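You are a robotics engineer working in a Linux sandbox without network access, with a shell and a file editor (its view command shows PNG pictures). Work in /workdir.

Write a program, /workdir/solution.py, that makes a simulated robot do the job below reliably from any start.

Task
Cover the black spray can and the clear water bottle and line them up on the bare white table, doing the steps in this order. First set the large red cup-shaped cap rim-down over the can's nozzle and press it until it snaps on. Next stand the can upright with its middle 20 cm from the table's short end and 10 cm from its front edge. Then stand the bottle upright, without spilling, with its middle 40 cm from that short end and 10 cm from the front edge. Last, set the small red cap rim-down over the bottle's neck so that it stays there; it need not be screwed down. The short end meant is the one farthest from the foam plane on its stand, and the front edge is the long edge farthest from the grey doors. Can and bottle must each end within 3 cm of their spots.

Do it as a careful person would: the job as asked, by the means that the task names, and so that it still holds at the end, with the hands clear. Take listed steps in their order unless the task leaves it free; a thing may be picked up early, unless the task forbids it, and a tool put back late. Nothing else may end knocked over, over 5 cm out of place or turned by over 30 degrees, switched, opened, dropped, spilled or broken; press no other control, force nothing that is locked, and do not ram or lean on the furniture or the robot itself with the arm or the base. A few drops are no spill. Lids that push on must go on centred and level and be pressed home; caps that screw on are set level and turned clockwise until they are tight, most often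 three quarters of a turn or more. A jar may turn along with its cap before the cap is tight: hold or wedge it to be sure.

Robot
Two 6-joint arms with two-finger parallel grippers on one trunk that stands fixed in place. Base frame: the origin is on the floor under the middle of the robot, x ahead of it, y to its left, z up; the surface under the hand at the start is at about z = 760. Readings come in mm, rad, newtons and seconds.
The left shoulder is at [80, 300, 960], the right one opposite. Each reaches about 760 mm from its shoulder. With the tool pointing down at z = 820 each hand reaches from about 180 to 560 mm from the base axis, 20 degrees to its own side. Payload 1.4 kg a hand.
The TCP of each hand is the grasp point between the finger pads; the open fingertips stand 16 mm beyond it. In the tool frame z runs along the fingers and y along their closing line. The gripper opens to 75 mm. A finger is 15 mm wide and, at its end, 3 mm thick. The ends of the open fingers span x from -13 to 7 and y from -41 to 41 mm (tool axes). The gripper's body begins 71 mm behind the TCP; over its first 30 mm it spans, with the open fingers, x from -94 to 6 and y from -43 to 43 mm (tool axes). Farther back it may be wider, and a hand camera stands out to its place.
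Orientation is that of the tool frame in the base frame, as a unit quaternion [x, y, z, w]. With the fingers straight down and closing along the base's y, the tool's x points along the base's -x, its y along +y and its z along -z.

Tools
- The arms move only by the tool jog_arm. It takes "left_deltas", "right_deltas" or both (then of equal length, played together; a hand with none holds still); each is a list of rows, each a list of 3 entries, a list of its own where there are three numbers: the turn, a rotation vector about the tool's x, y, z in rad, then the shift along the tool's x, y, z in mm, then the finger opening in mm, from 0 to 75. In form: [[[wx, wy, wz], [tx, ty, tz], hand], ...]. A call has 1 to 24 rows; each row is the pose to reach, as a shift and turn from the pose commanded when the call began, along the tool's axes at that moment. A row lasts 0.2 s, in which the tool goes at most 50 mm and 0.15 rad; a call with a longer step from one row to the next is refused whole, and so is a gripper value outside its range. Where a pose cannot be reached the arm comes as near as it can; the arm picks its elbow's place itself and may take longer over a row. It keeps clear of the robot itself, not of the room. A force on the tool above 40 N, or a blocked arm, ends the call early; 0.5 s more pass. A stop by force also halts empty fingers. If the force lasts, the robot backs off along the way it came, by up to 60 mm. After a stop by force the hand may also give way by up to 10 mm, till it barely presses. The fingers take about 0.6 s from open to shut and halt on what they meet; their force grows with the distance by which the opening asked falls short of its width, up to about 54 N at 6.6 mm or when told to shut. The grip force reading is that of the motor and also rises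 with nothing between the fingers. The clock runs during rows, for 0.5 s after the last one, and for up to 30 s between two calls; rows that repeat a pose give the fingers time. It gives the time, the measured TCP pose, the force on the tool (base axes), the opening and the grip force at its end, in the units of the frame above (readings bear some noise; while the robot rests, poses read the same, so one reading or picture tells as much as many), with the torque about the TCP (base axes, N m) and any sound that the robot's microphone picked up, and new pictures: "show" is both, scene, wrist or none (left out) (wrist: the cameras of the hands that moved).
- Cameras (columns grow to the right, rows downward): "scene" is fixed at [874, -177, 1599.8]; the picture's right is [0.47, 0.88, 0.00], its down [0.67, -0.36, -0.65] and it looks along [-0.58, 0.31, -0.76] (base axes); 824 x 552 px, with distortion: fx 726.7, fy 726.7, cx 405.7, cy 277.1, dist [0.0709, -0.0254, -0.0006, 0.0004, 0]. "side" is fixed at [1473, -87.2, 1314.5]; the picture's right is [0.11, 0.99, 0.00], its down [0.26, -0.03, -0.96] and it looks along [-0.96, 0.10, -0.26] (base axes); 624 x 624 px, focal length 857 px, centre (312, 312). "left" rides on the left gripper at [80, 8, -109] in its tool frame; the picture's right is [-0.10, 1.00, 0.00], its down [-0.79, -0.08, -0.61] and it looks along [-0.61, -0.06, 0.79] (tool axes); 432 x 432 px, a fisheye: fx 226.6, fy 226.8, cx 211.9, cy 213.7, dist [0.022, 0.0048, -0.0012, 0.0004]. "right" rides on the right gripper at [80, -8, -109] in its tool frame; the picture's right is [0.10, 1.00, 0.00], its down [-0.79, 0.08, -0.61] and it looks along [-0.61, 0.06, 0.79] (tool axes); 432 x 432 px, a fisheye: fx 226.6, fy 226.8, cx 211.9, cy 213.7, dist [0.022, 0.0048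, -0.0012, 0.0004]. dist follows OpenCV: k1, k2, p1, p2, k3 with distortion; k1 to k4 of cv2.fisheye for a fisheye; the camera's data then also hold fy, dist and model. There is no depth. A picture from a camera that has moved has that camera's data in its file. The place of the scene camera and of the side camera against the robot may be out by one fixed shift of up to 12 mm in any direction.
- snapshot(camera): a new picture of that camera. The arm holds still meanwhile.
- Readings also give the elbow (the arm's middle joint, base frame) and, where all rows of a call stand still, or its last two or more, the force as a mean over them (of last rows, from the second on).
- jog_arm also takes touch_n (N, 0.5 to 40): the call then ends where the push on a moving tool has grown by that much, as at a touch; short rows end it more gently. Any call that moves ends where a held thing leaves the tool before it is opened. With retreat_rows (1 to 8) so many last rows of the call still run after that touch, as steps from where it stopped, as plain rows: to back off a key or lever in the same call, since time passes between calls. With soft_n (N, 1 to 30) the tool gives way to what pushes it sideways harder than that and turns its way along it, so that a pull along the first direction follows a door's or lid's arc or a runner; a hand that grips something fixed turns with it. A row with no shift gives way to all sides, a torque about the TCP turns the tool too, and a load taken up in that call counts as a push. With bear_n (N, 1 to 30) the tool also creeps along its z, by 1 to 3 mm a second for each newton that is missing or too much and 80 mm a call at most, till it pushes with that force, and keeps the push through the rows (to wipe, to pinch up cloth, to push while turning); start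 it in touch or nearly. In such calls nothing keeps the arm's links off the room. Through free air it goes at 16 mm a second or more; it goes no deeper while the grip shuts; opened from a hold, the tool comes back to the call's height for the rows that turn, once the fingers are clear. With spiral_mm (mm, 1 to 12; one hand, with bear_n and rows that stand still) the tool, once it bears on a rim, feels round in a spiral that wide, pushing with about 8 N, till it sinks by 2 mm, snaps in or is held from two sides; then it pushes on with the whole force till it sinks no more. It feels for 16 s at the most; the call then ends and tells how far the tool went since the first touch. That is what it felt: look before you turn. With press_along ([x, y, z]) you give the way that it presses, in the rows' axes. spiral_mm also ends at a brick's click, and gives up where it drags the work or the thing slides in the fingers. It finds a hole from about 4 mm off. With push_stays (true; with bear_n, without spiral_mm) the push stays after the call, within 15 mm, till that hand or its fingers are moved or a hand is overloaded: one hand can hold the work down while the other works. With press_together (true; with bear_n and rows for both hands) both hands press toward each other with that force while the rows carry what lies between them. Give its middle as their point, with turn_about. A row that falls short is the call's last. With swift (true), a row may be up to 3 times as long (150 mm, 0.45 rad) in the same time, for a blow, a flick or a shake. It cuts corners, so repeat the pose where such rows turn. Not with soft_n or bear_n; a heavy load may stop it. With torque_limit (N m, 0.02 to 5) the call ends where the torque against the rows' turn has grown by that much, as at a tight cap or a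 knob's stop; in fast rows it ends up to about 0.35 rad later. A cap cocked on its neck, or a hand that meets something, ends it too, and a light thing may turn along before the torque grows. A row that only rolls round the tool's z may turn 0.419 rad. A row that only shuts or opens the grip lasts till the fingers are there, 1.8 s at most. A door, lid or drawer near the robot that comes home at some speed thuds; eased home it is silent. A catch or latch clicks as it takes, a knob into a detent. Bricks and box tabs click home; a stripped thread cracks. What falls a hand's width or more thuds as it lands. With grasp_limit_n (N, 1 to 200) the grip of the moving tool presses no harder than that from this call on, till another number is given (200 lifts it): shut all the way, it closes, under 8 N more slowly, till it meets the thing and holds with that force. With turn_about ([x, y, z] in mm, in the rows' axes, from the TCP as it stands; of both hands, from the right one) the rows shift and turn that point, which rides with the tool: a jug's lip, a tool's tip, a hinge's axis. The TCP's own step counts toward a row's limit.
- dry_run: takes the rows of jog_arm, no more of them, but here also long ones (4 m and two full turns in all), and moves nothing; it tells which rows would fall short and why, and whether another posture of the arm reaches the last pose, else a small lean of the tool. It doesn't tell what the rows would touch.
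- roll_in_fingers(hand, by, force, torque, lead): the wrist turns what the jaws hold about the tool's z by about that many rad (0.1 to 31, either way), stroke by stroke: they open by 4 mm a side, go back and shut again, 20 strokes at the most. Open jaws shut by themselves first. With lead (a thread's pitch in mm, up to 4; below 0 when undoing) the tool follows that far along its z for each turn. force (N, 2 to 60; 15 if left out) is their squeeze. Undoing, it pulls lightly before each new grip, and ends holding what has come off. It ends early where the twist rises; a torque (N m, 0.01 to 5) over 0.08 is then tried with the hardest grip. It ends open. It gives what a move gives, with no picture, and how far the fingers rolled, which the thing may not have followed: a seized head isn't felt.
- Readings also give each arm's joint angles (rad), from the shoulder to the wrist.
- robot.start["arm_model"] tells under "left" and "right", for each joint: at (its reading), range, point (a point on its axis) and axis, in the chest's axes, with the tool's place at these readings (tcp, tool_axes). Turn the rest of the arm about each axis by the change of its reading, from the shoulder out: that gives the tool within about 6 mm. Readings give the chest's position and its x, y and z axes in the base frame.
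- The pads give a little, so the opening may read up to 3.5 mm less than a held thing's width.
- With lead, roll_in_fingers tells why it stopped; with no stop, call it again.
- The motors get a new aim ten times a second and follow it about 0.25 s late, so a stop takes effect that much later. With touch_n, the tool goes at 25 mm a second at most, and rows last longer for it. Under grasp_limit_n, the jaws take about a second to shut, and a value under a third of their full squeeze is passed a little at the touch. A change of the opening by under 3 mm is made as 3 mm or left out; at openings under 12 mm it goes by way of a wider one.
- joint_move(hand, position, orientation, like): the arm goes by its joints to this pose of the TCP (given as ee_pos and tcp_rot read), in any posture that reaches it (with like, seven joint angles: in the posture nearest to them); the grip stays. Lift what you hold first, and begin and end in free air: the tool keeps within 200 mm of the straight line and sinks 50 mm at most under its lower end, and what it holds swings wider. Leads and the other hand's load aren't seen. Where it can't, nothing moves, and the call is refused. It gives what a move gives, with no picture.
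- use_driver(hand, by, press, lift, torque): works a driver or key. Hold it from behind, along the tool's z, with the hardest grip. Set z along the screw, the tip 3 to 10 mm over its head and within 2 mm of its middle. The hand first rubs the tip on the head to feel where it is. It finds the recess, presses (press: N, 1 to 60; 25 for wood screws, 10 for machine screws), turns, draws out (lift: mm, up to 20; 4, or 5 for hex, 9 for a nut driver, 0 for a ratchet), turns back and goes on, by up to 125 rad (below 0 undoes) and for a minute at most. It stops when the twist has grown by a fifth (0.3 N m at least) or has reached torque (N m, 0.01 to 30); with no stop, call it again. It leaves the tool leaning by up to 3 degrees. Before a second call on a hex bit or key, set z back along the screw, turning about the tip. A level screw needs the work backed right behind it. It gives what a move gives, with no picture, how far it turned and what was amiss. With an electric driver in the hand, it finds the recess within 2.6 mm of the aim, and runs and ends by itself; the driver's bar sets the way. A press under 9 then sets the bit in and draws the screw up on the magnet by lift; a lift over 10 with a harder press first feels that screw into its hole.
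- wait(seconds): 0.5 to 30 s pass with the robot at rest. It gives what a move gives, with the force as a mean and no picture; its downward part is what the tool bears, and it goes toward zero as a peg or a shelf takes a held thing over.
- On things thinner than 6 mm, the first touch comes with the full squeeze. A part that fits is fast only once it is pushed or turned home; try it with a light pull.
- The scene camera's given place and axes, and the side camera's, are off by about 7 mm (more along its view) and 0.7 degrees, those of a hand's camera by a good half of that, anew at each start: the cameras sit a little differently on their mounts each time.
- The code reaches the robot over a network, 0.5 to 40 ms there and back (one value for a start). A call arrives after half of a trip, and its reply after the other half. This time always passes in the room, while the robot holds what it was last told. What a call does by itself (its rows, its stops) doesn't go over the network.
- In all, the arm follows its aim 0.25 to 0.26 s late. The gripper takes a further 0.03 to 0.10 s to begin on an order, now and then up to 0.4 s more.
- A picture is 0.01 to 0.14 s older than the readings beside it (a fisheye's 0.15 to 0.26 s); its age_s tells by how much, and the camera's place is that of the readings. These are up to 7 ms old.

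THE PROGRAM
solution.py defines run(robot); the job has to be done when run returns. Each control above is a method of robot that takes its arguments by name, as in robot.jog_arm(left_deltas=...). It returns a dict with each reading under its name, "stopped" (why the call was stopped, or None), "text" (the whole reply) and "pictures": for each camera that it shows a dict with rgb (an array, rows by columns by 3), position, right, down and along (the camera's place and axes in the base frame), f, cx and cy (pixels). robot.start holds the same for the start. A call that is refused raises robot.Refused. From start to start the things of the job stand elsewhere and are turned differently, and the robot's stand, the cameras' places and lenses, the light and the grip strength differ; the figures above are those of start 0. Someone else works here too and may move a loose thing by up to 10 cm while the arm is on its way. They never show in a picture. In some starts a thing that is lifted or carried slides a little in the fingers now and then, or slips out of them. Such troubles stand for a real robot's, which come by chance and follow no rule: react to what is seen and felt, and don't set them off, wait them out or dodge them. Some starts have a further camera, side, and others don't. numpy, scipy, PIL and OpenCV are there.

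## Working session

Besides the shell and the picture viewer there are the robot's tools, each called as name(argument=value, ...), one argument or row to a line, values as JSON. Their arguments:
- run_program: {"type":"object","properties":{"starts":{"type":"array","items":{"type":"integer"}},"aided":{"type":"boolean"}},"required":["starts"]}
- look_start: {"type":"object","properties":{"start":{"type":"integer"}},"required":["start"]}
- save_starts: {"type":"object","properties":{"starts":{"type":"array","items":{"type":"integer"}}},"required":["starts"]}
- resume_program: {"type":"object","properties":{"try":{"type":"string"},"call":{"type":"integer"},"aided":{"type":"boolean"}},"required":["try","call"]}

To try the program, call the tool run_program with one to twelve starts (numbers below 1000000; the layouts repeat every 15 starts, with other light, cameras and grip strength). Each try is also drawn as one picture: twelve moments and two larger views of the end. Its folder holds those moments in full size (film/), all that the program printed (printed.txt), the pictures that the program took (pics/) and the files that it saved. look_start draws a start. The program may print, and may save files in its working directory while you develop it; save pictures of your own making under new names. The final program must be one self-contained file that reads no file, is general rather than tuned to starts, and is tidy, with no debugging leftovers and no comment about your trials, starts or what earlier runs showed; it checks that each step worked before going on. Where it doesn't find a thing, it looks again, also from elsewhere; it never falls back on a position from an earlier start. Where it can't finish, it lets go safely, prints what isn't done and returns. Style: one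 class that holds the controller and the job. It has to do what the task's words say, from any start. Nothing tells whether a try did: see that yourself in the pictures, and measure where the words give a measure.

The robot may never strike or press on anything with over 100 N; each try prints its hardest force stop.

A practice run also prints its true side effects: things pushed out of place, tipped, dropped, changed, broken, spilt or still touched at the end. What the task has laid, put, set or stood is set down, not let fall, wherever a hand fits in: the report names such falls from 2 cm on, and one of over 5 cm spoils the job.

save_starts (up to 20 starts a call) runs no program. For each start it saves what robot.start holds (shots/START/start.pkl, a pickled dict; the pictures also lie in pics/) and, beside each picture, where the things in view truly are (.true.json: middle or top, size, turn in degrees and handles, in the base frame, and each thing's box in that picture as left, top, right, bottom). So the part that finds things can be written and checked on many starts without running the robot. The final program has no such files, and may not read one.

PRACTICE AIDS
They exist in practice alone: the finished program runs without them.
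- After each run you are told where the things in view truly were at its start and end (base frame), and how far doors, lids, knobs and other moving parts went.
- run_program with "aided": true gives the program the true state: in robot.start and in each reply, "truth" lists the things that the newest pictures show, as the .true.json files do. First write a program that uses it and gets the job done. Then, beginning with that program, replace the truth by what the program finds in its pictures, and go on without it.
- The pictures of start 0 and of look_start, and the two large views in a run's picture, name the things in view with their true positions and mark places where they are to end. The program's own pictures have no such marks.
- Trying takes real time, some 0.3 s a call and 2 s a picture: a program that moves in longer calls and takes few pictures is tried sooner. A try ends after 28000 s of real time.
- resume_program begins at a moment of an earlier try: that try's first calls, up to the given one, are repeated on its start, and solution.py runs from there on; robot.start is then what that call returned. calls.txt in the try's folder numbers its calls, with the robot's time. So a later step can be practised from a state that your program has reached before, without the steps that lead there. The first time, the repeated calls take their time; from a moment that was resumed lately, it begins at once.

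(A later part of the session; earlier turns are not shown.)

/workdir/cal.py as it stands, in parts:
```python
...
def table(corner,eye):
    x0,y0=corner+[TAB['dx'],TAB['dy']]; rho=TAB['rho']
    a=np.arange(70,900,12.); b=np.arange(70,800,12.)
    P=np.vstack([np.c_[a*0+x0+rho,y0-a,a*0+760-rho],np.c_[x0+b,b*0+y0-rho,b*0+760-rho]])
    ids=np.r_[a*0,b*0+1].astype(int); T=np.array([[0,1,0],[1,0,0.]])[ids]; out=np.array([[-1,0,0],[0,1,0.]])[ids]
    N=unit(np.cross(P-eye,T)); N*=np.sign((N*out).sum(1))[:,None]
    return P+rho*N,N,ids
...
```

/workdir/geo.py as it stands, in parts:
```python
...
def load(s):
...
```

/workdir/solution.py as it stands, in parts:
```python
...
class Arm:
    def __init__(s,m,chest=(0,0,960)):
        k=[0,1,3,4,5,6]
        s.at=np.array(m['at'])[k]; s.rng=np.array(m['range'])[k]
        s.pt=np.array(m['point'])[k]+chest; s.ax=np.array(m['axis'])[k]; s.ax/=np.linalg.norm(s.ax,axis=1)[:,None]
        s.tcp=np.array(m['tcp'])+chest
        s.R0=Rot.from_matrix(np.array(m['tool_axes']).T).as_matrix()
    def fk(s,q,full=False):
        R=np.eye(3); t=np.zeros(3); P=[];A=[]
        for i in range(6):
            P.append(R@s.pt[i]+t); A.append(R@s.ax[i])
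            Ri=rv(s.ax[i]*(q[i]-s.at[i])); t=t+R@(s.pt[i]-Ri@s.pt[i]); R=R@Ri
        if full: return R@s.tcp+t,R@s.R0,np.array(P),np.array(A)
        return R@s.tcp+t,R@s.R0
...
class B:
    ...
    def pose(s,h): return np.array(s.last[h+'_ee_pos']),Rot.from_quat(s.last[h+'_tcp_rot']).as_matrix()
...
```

```bash
cd /workdir && cat runs/012_start4/o.txt
```

```text
0 4.4 [0. 0. 0. 0. 0. 0.] [-4. -3.  0. -1.  3.  7.] [0.2 1.2 0.8]
tiny 5.1 [0.1 0.  0.  0.  0.  0. ] [-4. -3.  0. -1.  3.  7.] [0.2 1.2 0.8]
tiny 5.8 [0. 0. 0. 0. 0. 0.] [-4. -3.  0. -1.  3.  7.] [0.2 1.2 0.8]
tiny 6.5 [0.1 0.  0.  0.  0.  0. ] [-4. -3.  0. -1.  3.  7.] [0.2 1.2 0.8]
tiny 7.2 [0. 0. 0. 0. 0. 0.] [-4. -3.  0. -1.  3.  7.] [0.2 1.2 0.7]
tiny 8.0 [0.1 0.  0.  0.  0.  0. ] [-4. -3.  0. -1.  3.  7.] [0.2 1.2 0.7]
tiny 8.7 [0. 0. 0. 0. 0. 0.] [-4. -3.  0. -1.  3.  7.] [0.2 1.2 0.7]
j5 9.3 [0. 0. 0. 0. 2. 0.] [-4. -3.  2. -1.  3.  7.] [0.2 1.2 0.7]
j5 10.1 [0. 0. 0. 0. 4. 0.] [-4. -5.  2. -1.  3.  5.] [0.2 1.7 0.6]
j5 10.8 [0. 0. 0. 0. 6. 0.] [-1. -3.  2. -1.  7.  3.] [0.1 1.2 0.4]
j5 11.4 [0. 0. 0. 0. 8. 0.] [-4. -3.  2. -1.  5.  3.] [0.6 1.8 0.3]
j5 12.2 [ 0.  0.  0.  0. 10.  0.] [-2. -3.  2. -1.  7.  3.] [0.3 1.4 0.3]
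j5 12.9 [ 0.  0.  0.  0. 12.  0.] [-1. -3.  2. -1. 10.  3.] [0.5 1.9 0.4]
j5 13.6 [ 0.  0.  0.  0. 14.  0.] [-2. -3.  2. -1. 10.  2.] [0.7 2.2 0.3]
j5 14.3 [ 0.  0.  0.  0. 16.  0.] [-2. -3.  2. -1. 10.  2.] [0.6 2.6 0.3]
j5 15.0 [ 0.  0.  0.  0. 18.  0.] [-4. -3.  2. -1. 10.  2.] [0.7 2.7 0.3]
j4 15.7 [ 0.  0.  0.  2. 18.  0.] [-2. -3.  2. -1. 14.  2.] [0.7 2.8 0.3]
j4 16.4 [ 0.  0.  0.  4. 18.  0.] [-2. -3.  2. -1. 14.  2.] [0.6 2.6 0.4]
j4 17.1 [ 0.  0.  0.  6. 18.  0.] [-2. -3.  2. -1. 14.  2.] [0.6 2.6 0.4]
j4 17.8 [ 0.  0.  0.  8. 18.  0.] [-2. -3.  2.  8. 14.  2.] [-0.8  3.2 -0.4]
j4 18.5 [ 0.  0.  0. 10. 18.  0.] [-2. -3.  0.  8. 14.  3.] [-0.8  3.2 -0.4]
j4 19.2 [ 0.  0.  0. 12. 18.  0.] [-1. -3.  0.  8. 14.  3.] [-0.9  3.  -0.3]
j4 19.9 [ 0.  0.  0. 14. 18.  0.] [-1. -3.  2.  8. 14.  3.] [-1.   2.9 -0.3]
j4 20.6 [ 0.  0.  0. 16. 18.  0.] [-2. -3.  2. 11. 14.  2.] [-1.8  3.8 -1.2]
j4 21.3 [ 0.  0.  0. 18. 18.  0.] [-1. -3.  2. 11. 14.  3.] [-2.   3.4 -1.1]
j1 22.4 [ 1.5  0.   0.  18.  18.   0. ] [-1. -3.  2. 11. 14.  3.] [-2.   3.4 -1.1]
j1 23.5 [ 3.  0.  0. 18. 18.  0.] [ 1. -3.  2. 13. 14.  3.] [-2.2  3.  -1.2]
j1 24.6 [ 4.5  0.   0.  18.  18.   0. ] [ 1. -3.  2. 11. 14.  3.] [-2.2  3.  -1.3]
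j1 25.7 [ 6.  0.  0. 18. 18.  0.] [ 3. -3.  2. 11. 16.  3.] [-2.4  2.3 -1.2]
j1 26.8 [ 7.5  0.   0.  18.  18.   0. ] [ 5. -3.  2. 11. 16.  0.] [-2.7  1.8 -1.1]
j1 27.9 [ 9.  0.  0. 18. 18.  0.] [10. -3.  2. 13. 17.  0.] [-3.4  0.9 -1.2]
j1 29.0 [10.5  0.   0.  18.  18.   0. ] [12. -3.  2. 11. 17.  0.] [-3.5 -0.3 -1. ]
j1 30.1 [12.  0.  0. 18. 18.  0.] [12. -3.  2. 11. 17.  0.] [-3.5 -0.3 -1. ]
j3 31.2 [12.  0.  3. 18. 18.  0.] [12. -3.  2. 15. 16.  0.] [-4.  -0.3 -1.2]
j3 32.3 [12.  0.  6. 18. 18.  0.] [12. -3.  9. 13. 16.  0.] [-5.3  0.3 -3.6]
j3 33.4 [12.  0.  9. 18. 18.  0.] [12. -3. 11. 13. 16.  0.] [-5.5  0.1 -4.2]
j3 34.5 [12.  0. 12. 18. 18.  0.] [12. -3. 12. 15. 16.  0.] [-5.7  0.3 -4.7]
j3 35.6 [12.  0. 15. 18. 18.  0.] [12. -3. 12. 15. 16.  0.] [-5.7  0.8 -5. ]
j3 36.8 [12.  0. 18. 18. 18.  0.] [13. -3. 12. 15. 17.  0.] [-5.9  0.7 -5.2]
j3 37.9 [12.  0. 21. 18. 18.  0.] [12. -3. 19. 15. 17.  0.] [-7.   1.3 -7.2]
j3 39.0 [12.  0. 24. 18. 18.  0.] [13. -3. 25. 15. 17.  0.] [-7.8  1.1 -8.9]
j3t 39.6 [12.  0. 27. 18. 18.  0.] [12. -3. 25. 15. 16.  0.] [-7.9  1.5 -9.1]
j3t 40.4 [12.  0. 30. 18. 18.  0.] [12. -3. 26. 15. 16.  0.] [-8.1  1.7 -9.6]
j3t 41.1 [12.  0. 33. 18. 18.  0.] [13. -3. 26. 17. 19.  0.] [-8.6  1.6 -9.9]
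j3t 41.8 [12.  0. 36. 18. 18.  0.] [13. -3. 37. 17. 19.  2.] [-10.    2.3 -13. ]
j3t 42.5 [12.  0. 39. 18. 18.  0.] [ 8. -3. 37. 17. 16.  0.] [ -9.7   3.6 -13. ]
```

```bash
mkdir -p /workdir/src && cd /workdir
cat > src/a_head.py <<'EOF'
"""Cap the spray can and the water bottle and line them up on the table.

The outlines of the things, of the table's edges and of the fingers are fitted in
the pictures. One Kalman filter turns these fits into the places of the things and
into the errors of the cameras and of the arms. The arms are soft, so every load
that they carry or press with is fed forward as an offset of the commanded pose.
Units are mm, rad and N, in the robot's base frame.
"""
from itertools import product
from types import SimpleNamespace as Bag

import cv2
import numpy as np
from scipy.sparse.csgraph import dijkstra
from scipy.spatial import ConvexHull
from scipy.spatial.transform import Rotation

DEG = np.pi / 180
UP = np.array([0.0, 0.0, 1.0])
TOOL_DOWN = np.diag([-1.0, 1.0, -1.0])
HANDS = ("left", "right")
TABLE_Z = 760.0

# The job: (from the front edge, from the short end), and where the caps' rims come to sit.
SPOTS = {"can": (100, 200), "bottle": (100, 400)}
BIG_CAP_SEAT = 147.0
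SMALL_CAP_SEAT = 228.0
CAN_TOP = 179.0
BOTTLE_TOP = 243.0

# The arms.
STIFFNESS = np.array([80.0, 80.0, 80.0, 10.0, 10.0, 10.0])  # N m / rad
FRICTION_LAG = np.array([3.0, 7.0, 5.0, 5.0, 4.0, 4.0]) / 1000  # rad
MAX_OFFSET = 98.0  # the arm counts as blocked when it trails its command by much more
ROW_TIME = 0.2

# Spheres (x, y, z, radius) that cover the hand, in tool axes. A finger's y counts from its pad.
FINGER_SPHERES = np.array([(-2, -2, 7, 10), (-8, -6, -12, 16), (-4, 3, -32, 14), (-28, 0, -32, 14),
                           (-8, 10, -55, 18), (-40, 8, -55, 20)], float)
HAND_SPHERES = np.array([(-20, 20, -85, 28), (-20, -20, -85, 28), (-68, 20, -85, 28), (-68, -20, -85, 28),
                         (-44, 0, -130, 34), (-55, 0, -170, 45), (30, 0, -135, 22), (80, 0, -112, 32)], float)
# The corners of a finger, and the straight pieces of its outline as its hand's camera sees it.
FINGER_CORNERS = np.array([(8, 0, 17), (-9, 0, 17), (8, 4, 17), (-9, 4, 17), (8, 0, -62), (-66, 0, -62),
                           (8, 29, -55), (-60, 22, -62)], float)
FINGER_LINES = np.array([[(-9.5, -0.9, 10), (-38.3, 0.2, -26)], [(7.7, 2.4, 11), (7.6, 5.6, -7)],
                         [(7.1, 9.9, -18), (6.7, 21.1, -44)]])

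# The things. Heights count from their feet.
#   outline: (kind, colour, radius, height, rounding); a "side" has two heights instead
#   mark:    (colour, radius, height) of a patch to look for
#   body:    (radius, top) of the cylinders that cover it
#   grip:    (depth beyond the TCP, height) of the point on its axis at which it is held
THINGS = {
    "big cap": Bag(
        outline=[("top", "red", 31.45, 50.9, 4.5), ("bottom", "red", 31.45, 0, 0.5), ("side", "red", 31.45, 2, 46)],
        mark=("red", 20, 25), body=[(33, 51)], grip=(3, 34), widths=(57, 68), opening=75, squeeze=20,
        weight=0.1, pitches=(15, 25, 50)),
    "small cap": Bag(
        outline=[("top", "red", 16.15, 21.3, 1.4), ("bottom", "red", 16.15, 0, 0.5), ("side", "red", 16.15, 1, 20)],
        mark=("red", 8, 11), body=[(17.5, 22)], grip=(8, 14.5), widths=(29, 37), opening=56, squeeze=15,
        weight=0.0, pitches=(15, 30, 45)),
    "can": Bag(
        outline=[("upper", "red", 31, 144.3, 0), ("side", "red", 31, 133, 143),
                 ("lower", "dark", 32.1, 4.1, 0), ("side", "dark", 32.1, 5, 14)],
        mark=("red", 31, 138), body=[(33, 155), (18, CAN_TOP)], grip=(0, 130), widths=(60, 69), opening=75,
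        squeeze=30, weight=3.0, pitches=(30, 45, 75)),
    "bottle": Bag(
        outline=[("upper", "red", 16.75, 223.3, 0.5), ("lower", "red", 16.75, 218.3, 0.5),
                 ("side", "red", 16.75, 219.3, 222.3), ("upper", "teal", 37.9, 139.2, 0),
                 ("side", "teal", 37.9, 128, 137), ("lower", "dark", 38.2, 22.6, 0), ("side", "dark", 38.2, 24, 31)],
        mark=("teal", 38, 133), body=[(38.5, 170), (31, 190), (18, BOTTLE_TOP)], grip=(0, 235), widths=(24, 36),
        opening=56, squeeze=200, weight=7.0, pitches=(40, 55, 80)),
}
CAPPED_CAN = Bag(
    outline=[("top", "red", 31.45, BIG_CAP_SEAT + 50.9, 4.5), ("side", "red", 31.45, 150, 193)]
    + THINGS["can"].outline[1:],
    mark=("red", 20, 170), body=[(33, BIG_CAP_SEAT + 51)], grip=(3, BIG_CAP_SEAT + 28), widths=(57, 68), opening=75,
    squeeze=30, weight=3.1, pitches=(20, 35, 70))

# The robot stands at the table's front edge, with the short end meant to its left. For each edge: the
# stretch in which a point of it is looked for, its outward direction, and how much of it is used.
EDGES = {
    "front edge": Bag(between=((120, -80), (450, -80)), outward=180 * DEG, half_length=310),
    "short end": Bag(between=((670, 220), (670, 520)), outward=90 * DEG, half_length=230),
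}
EDGE_ROUNDING = 10.0
EOF
cat > src/b_geom.py <<'EOF'


# ---------------------------------------------------------------------------------------- geometry

def length(v):
    return np.linalg.norm(v, axis=-1)


def unit(v):
    return v / (length(v)[..., None] + 1e-12)


def rotation(vector):
    return cv2.Rodrigues(np.asarray(vector, float))[0]


def rotation_vector(matrix):
    return Rotation.from_matrix(matrix).as_rotvec()


def spin(axis, angle):
    """Rotation matrices about the x, y or z axis (0, 1, 2)."""
    i, j = (axis + 1) % 3, (axis + 2) % 3
    matrix = np.zeros(np.shape(angle) + (3, 3))
    matrix[..., axis, axis] = 1
    matrix[..., i, i] = matrix[..., j, j] = np.cos(angle)
    matrix[..., j, i] = np.sin(angle)
    matrix[..., i, j] = -np.sin(angle)
    return matrix


def tool_axes(pose):
    """A pose is (x, y, z, heading, bank, pitch); at pitch 0 the fingers point straight down."""
    return spin(2, pose[..., 3]) @ spin(0, pose[..., 4]) @ spin(1, -pose[..., 5]) @ TOOL_DOWN


def as_pose(position, axes):
    heading, bank, pitch = Rotation.from_matrix(axes @ TOOL_DOWN).as_euler("ZXY")
    return np.r_[position, heading, bank, -pitch]


def backed_off(pose, distance):
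    """The pose drawn back along the fingers."""
    moved = np.array(pose, float)
    moved[..., :3] -= distance * tool_axes(moved)[..., 2]
    return moved


def raised(pose, height):
    return pose + np.array([0, 0, height, 0, 0, 0])


def pose_distance(a, b):
    return np.maximum(length((a - b)[..., :3]), 300 * length((a - b)[..., 3:]))


def shifted_jacobian(jacobian, lever):
    """The Jacobian (shift, turn) of a frame that rides at this lever on another."""
    return np.vstack([jacobian[:3] + np.cross(jacobian[3:].T, lever).T, jacobian[3:]])


def arm_geometry(model, chest):
    joints = [0, 1, 3, 4, 5, 6]
    at, limits, points, axes = (np.array(model[key], float)[joints] for key in ("at", "range", "point", "axis"))
    cross = points[5] + axes[5] * ((points[4] - points[5]) @ axes[5])
    links = np.diff([*points[1:4], cross], axis=0)
    return Bag(base=np.r_[points[0, :2], points[1, 2]] + chest, shoulder=length((points[1] - points[0])[:2]),
               lengths=length(links), bend=at[1] + at[2] - np.arctan2(length(links[1, :2]), links[1, 2]),
               tool=np.array(model["tool_axes"]) @ (model["tcp"] - cross), limits=limits)


def forward(arm, q):
    """The TCP's position and axes, and a point and the axis of each joint."""
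    turn = spin(2, -q[..., 0])
    out, side = turn[..., 0], turn[..., 1]
    lean = np.cumsum(q[..., 1:4], -1) - [0, arm.bend, 0]
    links = arm.lengths[:, None] * (np.sin(lean)[..., None] * out[..., None, :] + np.cos(lean)[..., None] * UP)
    none = np.zeros_like(out)[..., None, :]
    points = arm.base + np.cumsum(np.concatenate([none, arm.shoulder * out[..., None, :], links, none], -2), -2)
    wrist = turn @ spin(1, lean[..., 2] - np.pi)
    axes = wrist @ spin(0, q[..., 4] - np.pi / 2) @ spin(2, q[..., 5]) @ TOOL_DOWN
    joint_axes = np.stack([-turn[..., 2], side, side, side, wrist[..., 0], -axes[..., 2]], -2)
    return points[..., 5, :] + axes @ arm.tool, axes, points, joint_axes


def inverse(arm, position, axes):
    """Joint angles with the elbow up. Beyond its reach the arm comes out straight."""
    cross = position - axes @ arm.tool - arm.base
    azimuth = np.arctan2(cross[..., 1], cross[..., 0])
    m = spin(2, -azimuth) @ axes @ TOOL_DOWN
    lean = np.arctan2(m[..., 0, 2], m[..., 2, 2]) + np.pi
    upper, fore, wrist = arm.lengths
    out = length(cross[..., :2]) - arm.shoulder - wrist * np.sin(lean)
    up = cross[..., 2] - wrist * np.cos(lean)
    elbow = np.arccos(np.clip((out ** 2 + up ** 2 - upper ** 2 - fore ** 2) / (2 * upper * fore), -1, 1))
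    shoulder = np.arctan2(out, up) - np.arctan2(fore * np.sin(elbow), upper + fore * np.cos(elbow))
    return np.stack([-azimuth, shoulder, elbow + arm.bend, lean - shoulder - elbow - arm.bend,
                     np.arccos(np.clip(m[..., 1, 2], -1, 1)), np.arctan2(m[..., 1, 0], m[..., 1, 1])], -1)


def joint_room(arm, q):
    """How far the nearest joint is from its limit; a straight elbow counts as one."""
    room = np.minimum(q - arm.limits[:, 0], arm.limits[:, 1] - q).min(-1)
    return np.minimum(room, (q[..., 2] - arm.bend - 0.1) / 4)


def levers(arm, q):
    """The torque at each joint (N m) for one newton upward at the TCP."""
    position, _, points, joint_axes = forward(arm, q)
    return np.cross(joint_axes, position[..., None, :] - points)[..., 2] / 1000


def weight_torques(arm, q, load):
    """The torque at each joint from the arm's own weight and from its load."""
    position, axes, points, joint_axes = forward(arm, q)
    weights = [(13.7, points[..., 1:3, :].mean(-2), 2), (9.8, points[..., 2:4, :].mean(-2), 3),
               (8.3, points[..., 4, :], 4), (6.4, position + axes @ [-30, 0, -100], 6),
               (np.asarray(load)[..., None], position, 6)]
    return -sum(weight * np.cross(joint_axes, place[..., None, :] - points)[..., 2] * (np.arange(6) < borne_by)
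                for weight, place, borne_by in weights) / 1000


def compliance(arm, q):
    """How far the TCP gives way (mm) for each newton of vertical force."""
    return length(forward(arm, q + levers(arm, q) / STIFFNESS)[0] - forward(arm, q)[0])


def arm_spheres(arm, q, opening):
    """Centres and radii of spheres round the fingers, the hand and the links, in this order."""
    position, axes, points, _ = forward(arm, q)
    finger = FINGER_SPHERES + [0, opening / 2, 0, 0]
    hand = np.vstack([finger, finger * [1, -1, 1, 1], HAND_SPHERES])
    centres = position[..., None, :] + hand[:, :3] @ np.swapaxes(axes, -1, -2)
    fore, upper = np.linspace(0, 1, 5)[:, None], np.linspace(0, 1, 5)[:-1, None]
    links = [points[..., 3:4, :] * (1 - fore) + points[..., 2:3, :] * fore,
             points[..., 1:2, :] * (1 - upper) + points[..., 2:3, :] * upper]
    return np.concatenate([centres, *links], -2), np.r_[hand[:, 3], np.full(9, 45.0)]


def hand_solids(opening):
    """The fingers and the gripper's body as convex solids (rows of plane equations), in tool axes."""
    finger = FINGER_CORNERS + [0, opening / 2, 0]
    body = np.array(list(product((-94, 2), (-60, 60), (-110, -56))), float)
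    return [ConvexHull(corners).equations for corners in (finger, finger * [1, -1, 1], body)]


def behind_solid(eye, points, planes, margin):
    start = planes[:, :3] @ eye + planes[:, 3] - margin
    slope = (points - eye) @ planes[:, :3].T
    crossing = -start / np.where(np.abs(slope) < 1e-9, 1e-9, slope)
    enters = np.where(slope < 0, crossing, 0).max(1)
    return enters < np.where(slope >= 0, crossing, 1).min(1).clip(max=1)


def behind_spheres(eye, points, centres, radii):
    rays = points - eye
    along = np.clip((centres - eye) @ rays.T / (rays ** 2).sum(1), 0, 1)
    return (length(eye + along[..., None] * rays - centres[:, None]) < radii[:, None]).any(0)


def behind_cylinder(eye, points, foot, radius, top):
    rays = points - eye
    run = length(rays[:, :2]) + 1e-9
    nearest = rays[:, :2] @ (foot - eye)[:2] / run ** 2
    miss = length(eye[:2] + nearest[:, None] * rays[:, :2] - foot[:2])
    half = np.sqrt(np.maximum(radius ** 2 - miss ** 2, 0)) / run
    ends = np.clip([nearest - half, nearest + half], 0, 1)
    heights = eye[2] + ends * rays[:, 2] - foot[2]
    return (ends[1] > ends[0]) & (heights.min(0) < top) & (heights.max(0) > 0)
EOF
cat > src/c_vision.py <<'EOF'


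# ------------------------------------------------------------------------------------------ pictures

def make_view(name, picture):
    """A white-balanced picture as colour layers (for edges) and masks (for searching), with its lens."""
    rgb = picture["rgb"].astype(np.float32)
    light = rgb.mean(2)
    grey = rgb.max(2) - rgb.min(2) < 0.35 * light + 1
    white_level = np.percentile(light[grey], 85)
    grey &= (rgb.max(2) < 250) | (light <= light[grey].min())
    white = np.median(rgb[grey & (light >= np.percentile(light[grey], 60))], axis=0) + 1e-3
    r, g, b = np.moveaxis(rgb * (white.mean() / white), 2, 0)
    light = (r + g + b) / 3
    layers = dict(red=r - 1.6 * g + 0.6 * b, teal=(g + b) / 2 - r, dark=-light, light=light)
    masks = dict(red=np.clip(layers["red"] / (0.4 * light + 10), 0, 1),
                 teal=np.clip(layers["teal"] / (0.35 * light + 10), 0, 1),
                 dark=-1.5 * np.log(light + 8), light=np.clip(3 * light / white_level, 1, 2.4))
    return Bag(name=name, layers=layers, masks=masks, white=white_level, size=np.array(light.shape[::-1]),
               focal=np.array([picture["f"], picture.get("fy", picture["f"])]),
               centre=np.array([picture["cx"], picture["cy"]]), dist=picture.get("dist"),
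               fisheye=picture.get("model") == "fisheye")


def camera_axes(picture):
    return Rotation.from_matrix(np.array([picture["right"], picture["down"], picture["along"]]).T).as_matrix()


def project(view, points):
    """Pixels, and which of them lie in the picture."""
    x, y, z = np.moveaxis((points - view.position) @ view.axes, -1, 0)
    k = view.dist
    if view.fisheye:
        radius = np.hypot(x, y) + 1e-9
        angle = np.arctan2(radius, z)
        scale = angle * np.polyval([*k[::-1], 1], angle ** 2) / radius
        a, b, valid = x * scale, y * scale, angle < 1.03
    else:
        a, b = x / np.maximum(z, 1), y / np.maximum(z, 1)
        r2 = a * a + b * b
        valid = (z > 1) & (r2 < 1.2)
        if k is not None:
            gain = np.polyval([k[4], k[1], k[0], 1], r2)
            a, b = (a * gain + 2 * k[2] * a * b + k[3] * (r2 + 2 * a * a),
                    b * gain + 2 * k[3] * a * b + k[2] * (r2 + 2 * b * b))
    pixels = np.stack([a, b], -1) * view.focal + view.centre
    return pixels, valid & (pixels > 4).all(-1) & (pixels < view.size - 5).all(-1)


def sample(image, pixels):
    places = pixels.reshape(-1, pixels.shape[-2], 2).astype(np.float32)
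    values = cv2.remap(image, places, None, cv2.INTER_LINEAR, borderMode=cv2.BORDER_REPLICATE)
    return values.reshape(pixels.shape[:-1])


def round_outline(parts, eye, focal):
    """Pieces (points, outward normals, colour) of a round thing's outline as seen from the eye, in its own axes."""
    toward = unit(eye * [1, 1, 0])
    across, distance = np.cross(UP, toward), max(length(eye[:2]), 1)
    pieces = []
    for kind, colour, radius, a, b in parts:
        limb = np.arccos(min(radius / distance, 0.98))
        scale = focal / length(eye - a * UP)
        if kind == "side":
            count = int(np.clip((b - a) * scale * distance / length(eye - a * UP) / 2.5, 1, 20))
            heights = a + (b - a) * (np.arange(count) + 0.5) / count
            for sign in (1, -1):
                normal = np.cos(limb) * toward + sign * np.sin(limb) * across
                pieces.append((radius * normal + heights[:, None] * UP, np.tile(normal, (count, 1)), colour))
            continue
        sign = 1 if kind in ("top", "upper") else -1
        is_end = kind in ("top", "bottom")
        middle, half = (np.pi, np.pi - limb) if is_end and sign * (eye[2] - a) > 0 else (0, limb)
        count = int(np.clip(2 * half * radius * scale / 3, 5, 40))
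        angles = middle + half * ((np.arange(count) + 0.5) * 2 / count - 1) * (1 if is_end else 0.88)
        radial = np.cos(angles)[:, None] * toward + np.sin(angles)[:, None] * across
        points = (radius - b) * radial + (a - sign * b) * UP
        normals = unit(np.cross(points - eye, np.cross(UP, radial)))
        normals *= np.where(normals[:, 2:] * sign > 0, 1, -1)
        pieces.append((points + b * normals, normals, colour))
    return pieces


def line_outline(start, end, count, outward, eye):
    points = start + (end - start) * ((np.arange(count) + 0.5) / count)[:, None]
    normals = unit(np.cross(points - eye, end - start))
    return points, normals * np.where(normals @ outward > 0, 1, -1)[:, None]


def edge_outline(edge, eye):
    start, end = (np.array([-EDGE_ROUNDING, sign * edge.half_length, -EDGE_ROUNDING]) for sign in (-1, 1))
    points, normals = line_outline(start, end, edge.half_length // 6, np.array([1, 0, 0]), eye)
    return [(points + EDGE_ROUNDING * normals, normals, "light")]


def finger_outline(opening, eye):
    pieces = []
    for side, (index, line) in product((1, -1), enumerate(FINGER_LINES + [0, opening / 2, 0])):
        outward = np.array([0, side if index else -side, 0])
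        pieces.append((*line_outline(*line * [1, side, 1], 7, outward, eye), "dark"))
    return pieces


def best_overlay(view, model, spread):
    """Slide an outline over the picture as far as its uncertainty allows: (score, change of pose)."""
    root = np.linalg.cholesky(spread + 1e-10 * np.eye(6))
    motion = model.motion @ root
    across = np.einsum("ni,nij->nj", model.normals, motion)
    _, strengths, directions = np.linalg.svd(across / np.sqrt(len(across)), full_matrices=False)
    steps = [np.linspace(-3, 3, 2 * min(int(2.5 * strength), 25) + 1) * (strength >= 0.4) for strength in strengths[:2]]
    trials = np.array(list(product(*steps))) @ directions[:2]
    pixels = model.pixels + np.einsum("nij,tj->tni", motion, trials)
    scores = np.zeros(len(trials))
    for colour in set(model.colours):
        mine = model.colours == colour
        inside, outside = (sample(view.masks[colour], pixels[:, mine] + step * model.normals[mine])
                           for step in (-1.8, 1.8))
        scores += np.clip(inside - outside, 0, 0.6).sum(1) / 0.6 / len(across)
    best = np.argmax(scores - 0.01 * (trials ** 2).sum(1))
    return scores[best], root @ trials[best]


def find_edges(view, model, reach):
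    """For each point of an outline: how many pixels out its edge lies, and whether there is one."""
    steps = np.arange(-reach - 3, reach + 3.01, 0.5)
    places = steps[6:-6]
    offsets, found = np.zeros(len(model.pixels)), np.zeros(len(model.pixels), bool)
    for colour in set(model.colours):
        mine = model.colours == colour
        normals = model.normals[mine, None]
        line = model.pixels[mine, None] + steps[:, None] * normals
        along = normals[..., ::-1] * [1, -1]
        value, light = (np.mean([sample(view.layers[layer], line + k * along) for k in (-1, 0, 1)], 0)
                        for layer in (colour, "light"))
        drop = (value[:, :-4] + value[:, 1:-3] - value[:, 3:-1] - value[:, 4:])[:, 4:-4] / 2
        rows = np.arange(len(drop))
        peak = np.argmax(drop * (1 - 0.3 * (places / reach) ** 2), 1)
        for _ in range(2):
            peak = np.clip(peak, 1, len(places) - 2)
            peak = peak + np.argmax([drop[rows, peak + k] for k in (-1, 0, 1)], 0) - 1
        inner = (peak > 0) & (peak < len(places) - 1)
        peak = np.clip(peak, 1, len(places) - 2)
        before, top, after = (drop[rows, peak + k] for k in (-1, 0, 1))
        offsets[mine] = places[peak] + 0.25 * np.clip((before - after) / np.minimum(before - 2 * top + after, -1e-6), -1, 1)
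        inside, outside = value[rows, peak + 3], value[rows, peak + 10]
        light_in, light_out = light[rows, peak + 3], light[rows, peak + 10]
        sharp = {"red": (inside > 0.2 * light_in + 4) & (outside < 0.55 * inside),
                 "teal": (inside > 0.15 * light_in + 4) & (outside < 0.7 * inside),
                 "dark": light_in < 0.72 * light_out,
                 "light": (light_out < 0.8 * light_in) & (light_in > 0.5 * view.white)}[colour]
        found[mine] = sharp & inner & (top > 4)
    return offsets, found
EOF
python - <<'EOF'
import pickle,numpy as np
exec(open('/workdir/src/a_head.py').read()+open('/workdir/src/b_geom.py').read())
import sys; sys.path.insert(0,'/workdir'); import kin
for s in(0,11,14):
  d=pickle.load(open(f'/workdir/shots/{s}/start.pkl','rb'))
  for h in HANDS:
    a=arm_geometry(d['arm_model'][h],np.array(d['chest position'])); k=kin.Arm(d['arm_model'][h])
    q=k.at+np.random.default_rng(s).uniform(-.5,.5,(20,6)); p,R,_,_=forward(a,q)
    print(a.base,a.shoulder,a.lengths.round(2),round(a.bend,4),a.tool.round(2),np.abs(p-[k.fk(x)[0] for x in q]).max().round(2),np.abs(R-[k.fk(x)[1] for x in q]).max().round(5),np.abs(inverse(a,p,R)-q).max())
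print([k for k in d if k!='pictures'],d['chest position'])
EOF
```

```text
[ 60.  300.  959.7] 20.000249998437518 [264.04 252.24  74.  ] 0.24 [4.4000e+01 3.0000e-02 1.6631e+02] 0.32 0.00013 1.1102230246251565e-15
[  60.  -300.   959.7] 20.0 [264.04 252.19  74.05] 0.2401 [4.4000e+01 5.0000e-02 1.6623e+02] 437.82 1.33431 8.881784197001252e-16
[ 60.1 300.  960.1] 20.000249998437518 [263.95 252.23  74.02] 0.2404 [4.4030e+01 5.0000e-02 1.6635e+02] 0.15 8e-05 2.55351295663786e-15
[  60.1 -300.   960.1] 20.000249998437518 [263.99 252.2   73.98] 0.2401 [ 4.4070e+01 -6.0000e-02  1.6623e+02] 537.28 1.3773 8.881784197001252e-16
[ 60.  299.9 960.1] 20.000249998437518 [263.95 252.22  74.03] 0.2404 [4.4020e+01 3.0000e-02 1.6634e+02] 0.14 0.00016 1.3322676295501878e-15
[  60.  -300.1  960.1] 20.000249998437518 [264.01 252.2   74.04] 0.24 [4.3970e+01 2.0000e-02 1.6631e+02] 278.78 1.51974 9.992007221626409e-16
['stopped', 'text', 't', 'left_ee_pos', 'left_tcp_rot', 'left_ft_force', 'left_wrist_torque', 'left_grip_width', 'left_finger_force', 'left_joint angles', 'left_elbow', 'right_ee_pos', 'right_tcp_rot', 'right_ft_force', 'right_wrist_torque', 'right_grip_width', 'right_finger_force', 'right_joint angles', 'right_elbow', 'chest position', 'chest axes', 'arm_model'] [0.0, -0.1, 960.1]
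```

```bash
cd /workdir && python - <<'EOF'
import pickle
d=pickle.load(open('shots/0/start.pkl','rb'))['arm_model']['right']
for k in('at','axis','range','point'): print(k,d[k])
EOF
```

```text
at [0.00087, 0.46827, 0.0, 1.62926, 1.0479, 1.56277, -0.00367]
axis [[0.0, 0.0, 1.0], [-0.0008, 1.0, 0.0], [0.0, 0.0, 0.0], [-0.0008, 1.0, 0.0], [-0.0008, 1.0, 0.0], [-1.0, -0.0008, 0.0038], [-0.0038, 0.008, -1.0]]
range [[-2.58309, 3.01942], [-1.53589, 2.05949], [0.0, 0.0], [0.03491, 3.05433], [-1.53589, 1.53589], [0.03491, 3.10669], [-2.05949, 2.05949]]
point [[60.0, -300.0, -40.9], [80.0, -300.0, 0.0], [80.0, -300.0, 0.0], [199.2, -299.9, 235.6], [441.1, -299.7, 164.3], [480.3, -299.6, 90.1], [440.7, -299.4, 55.0]]
```

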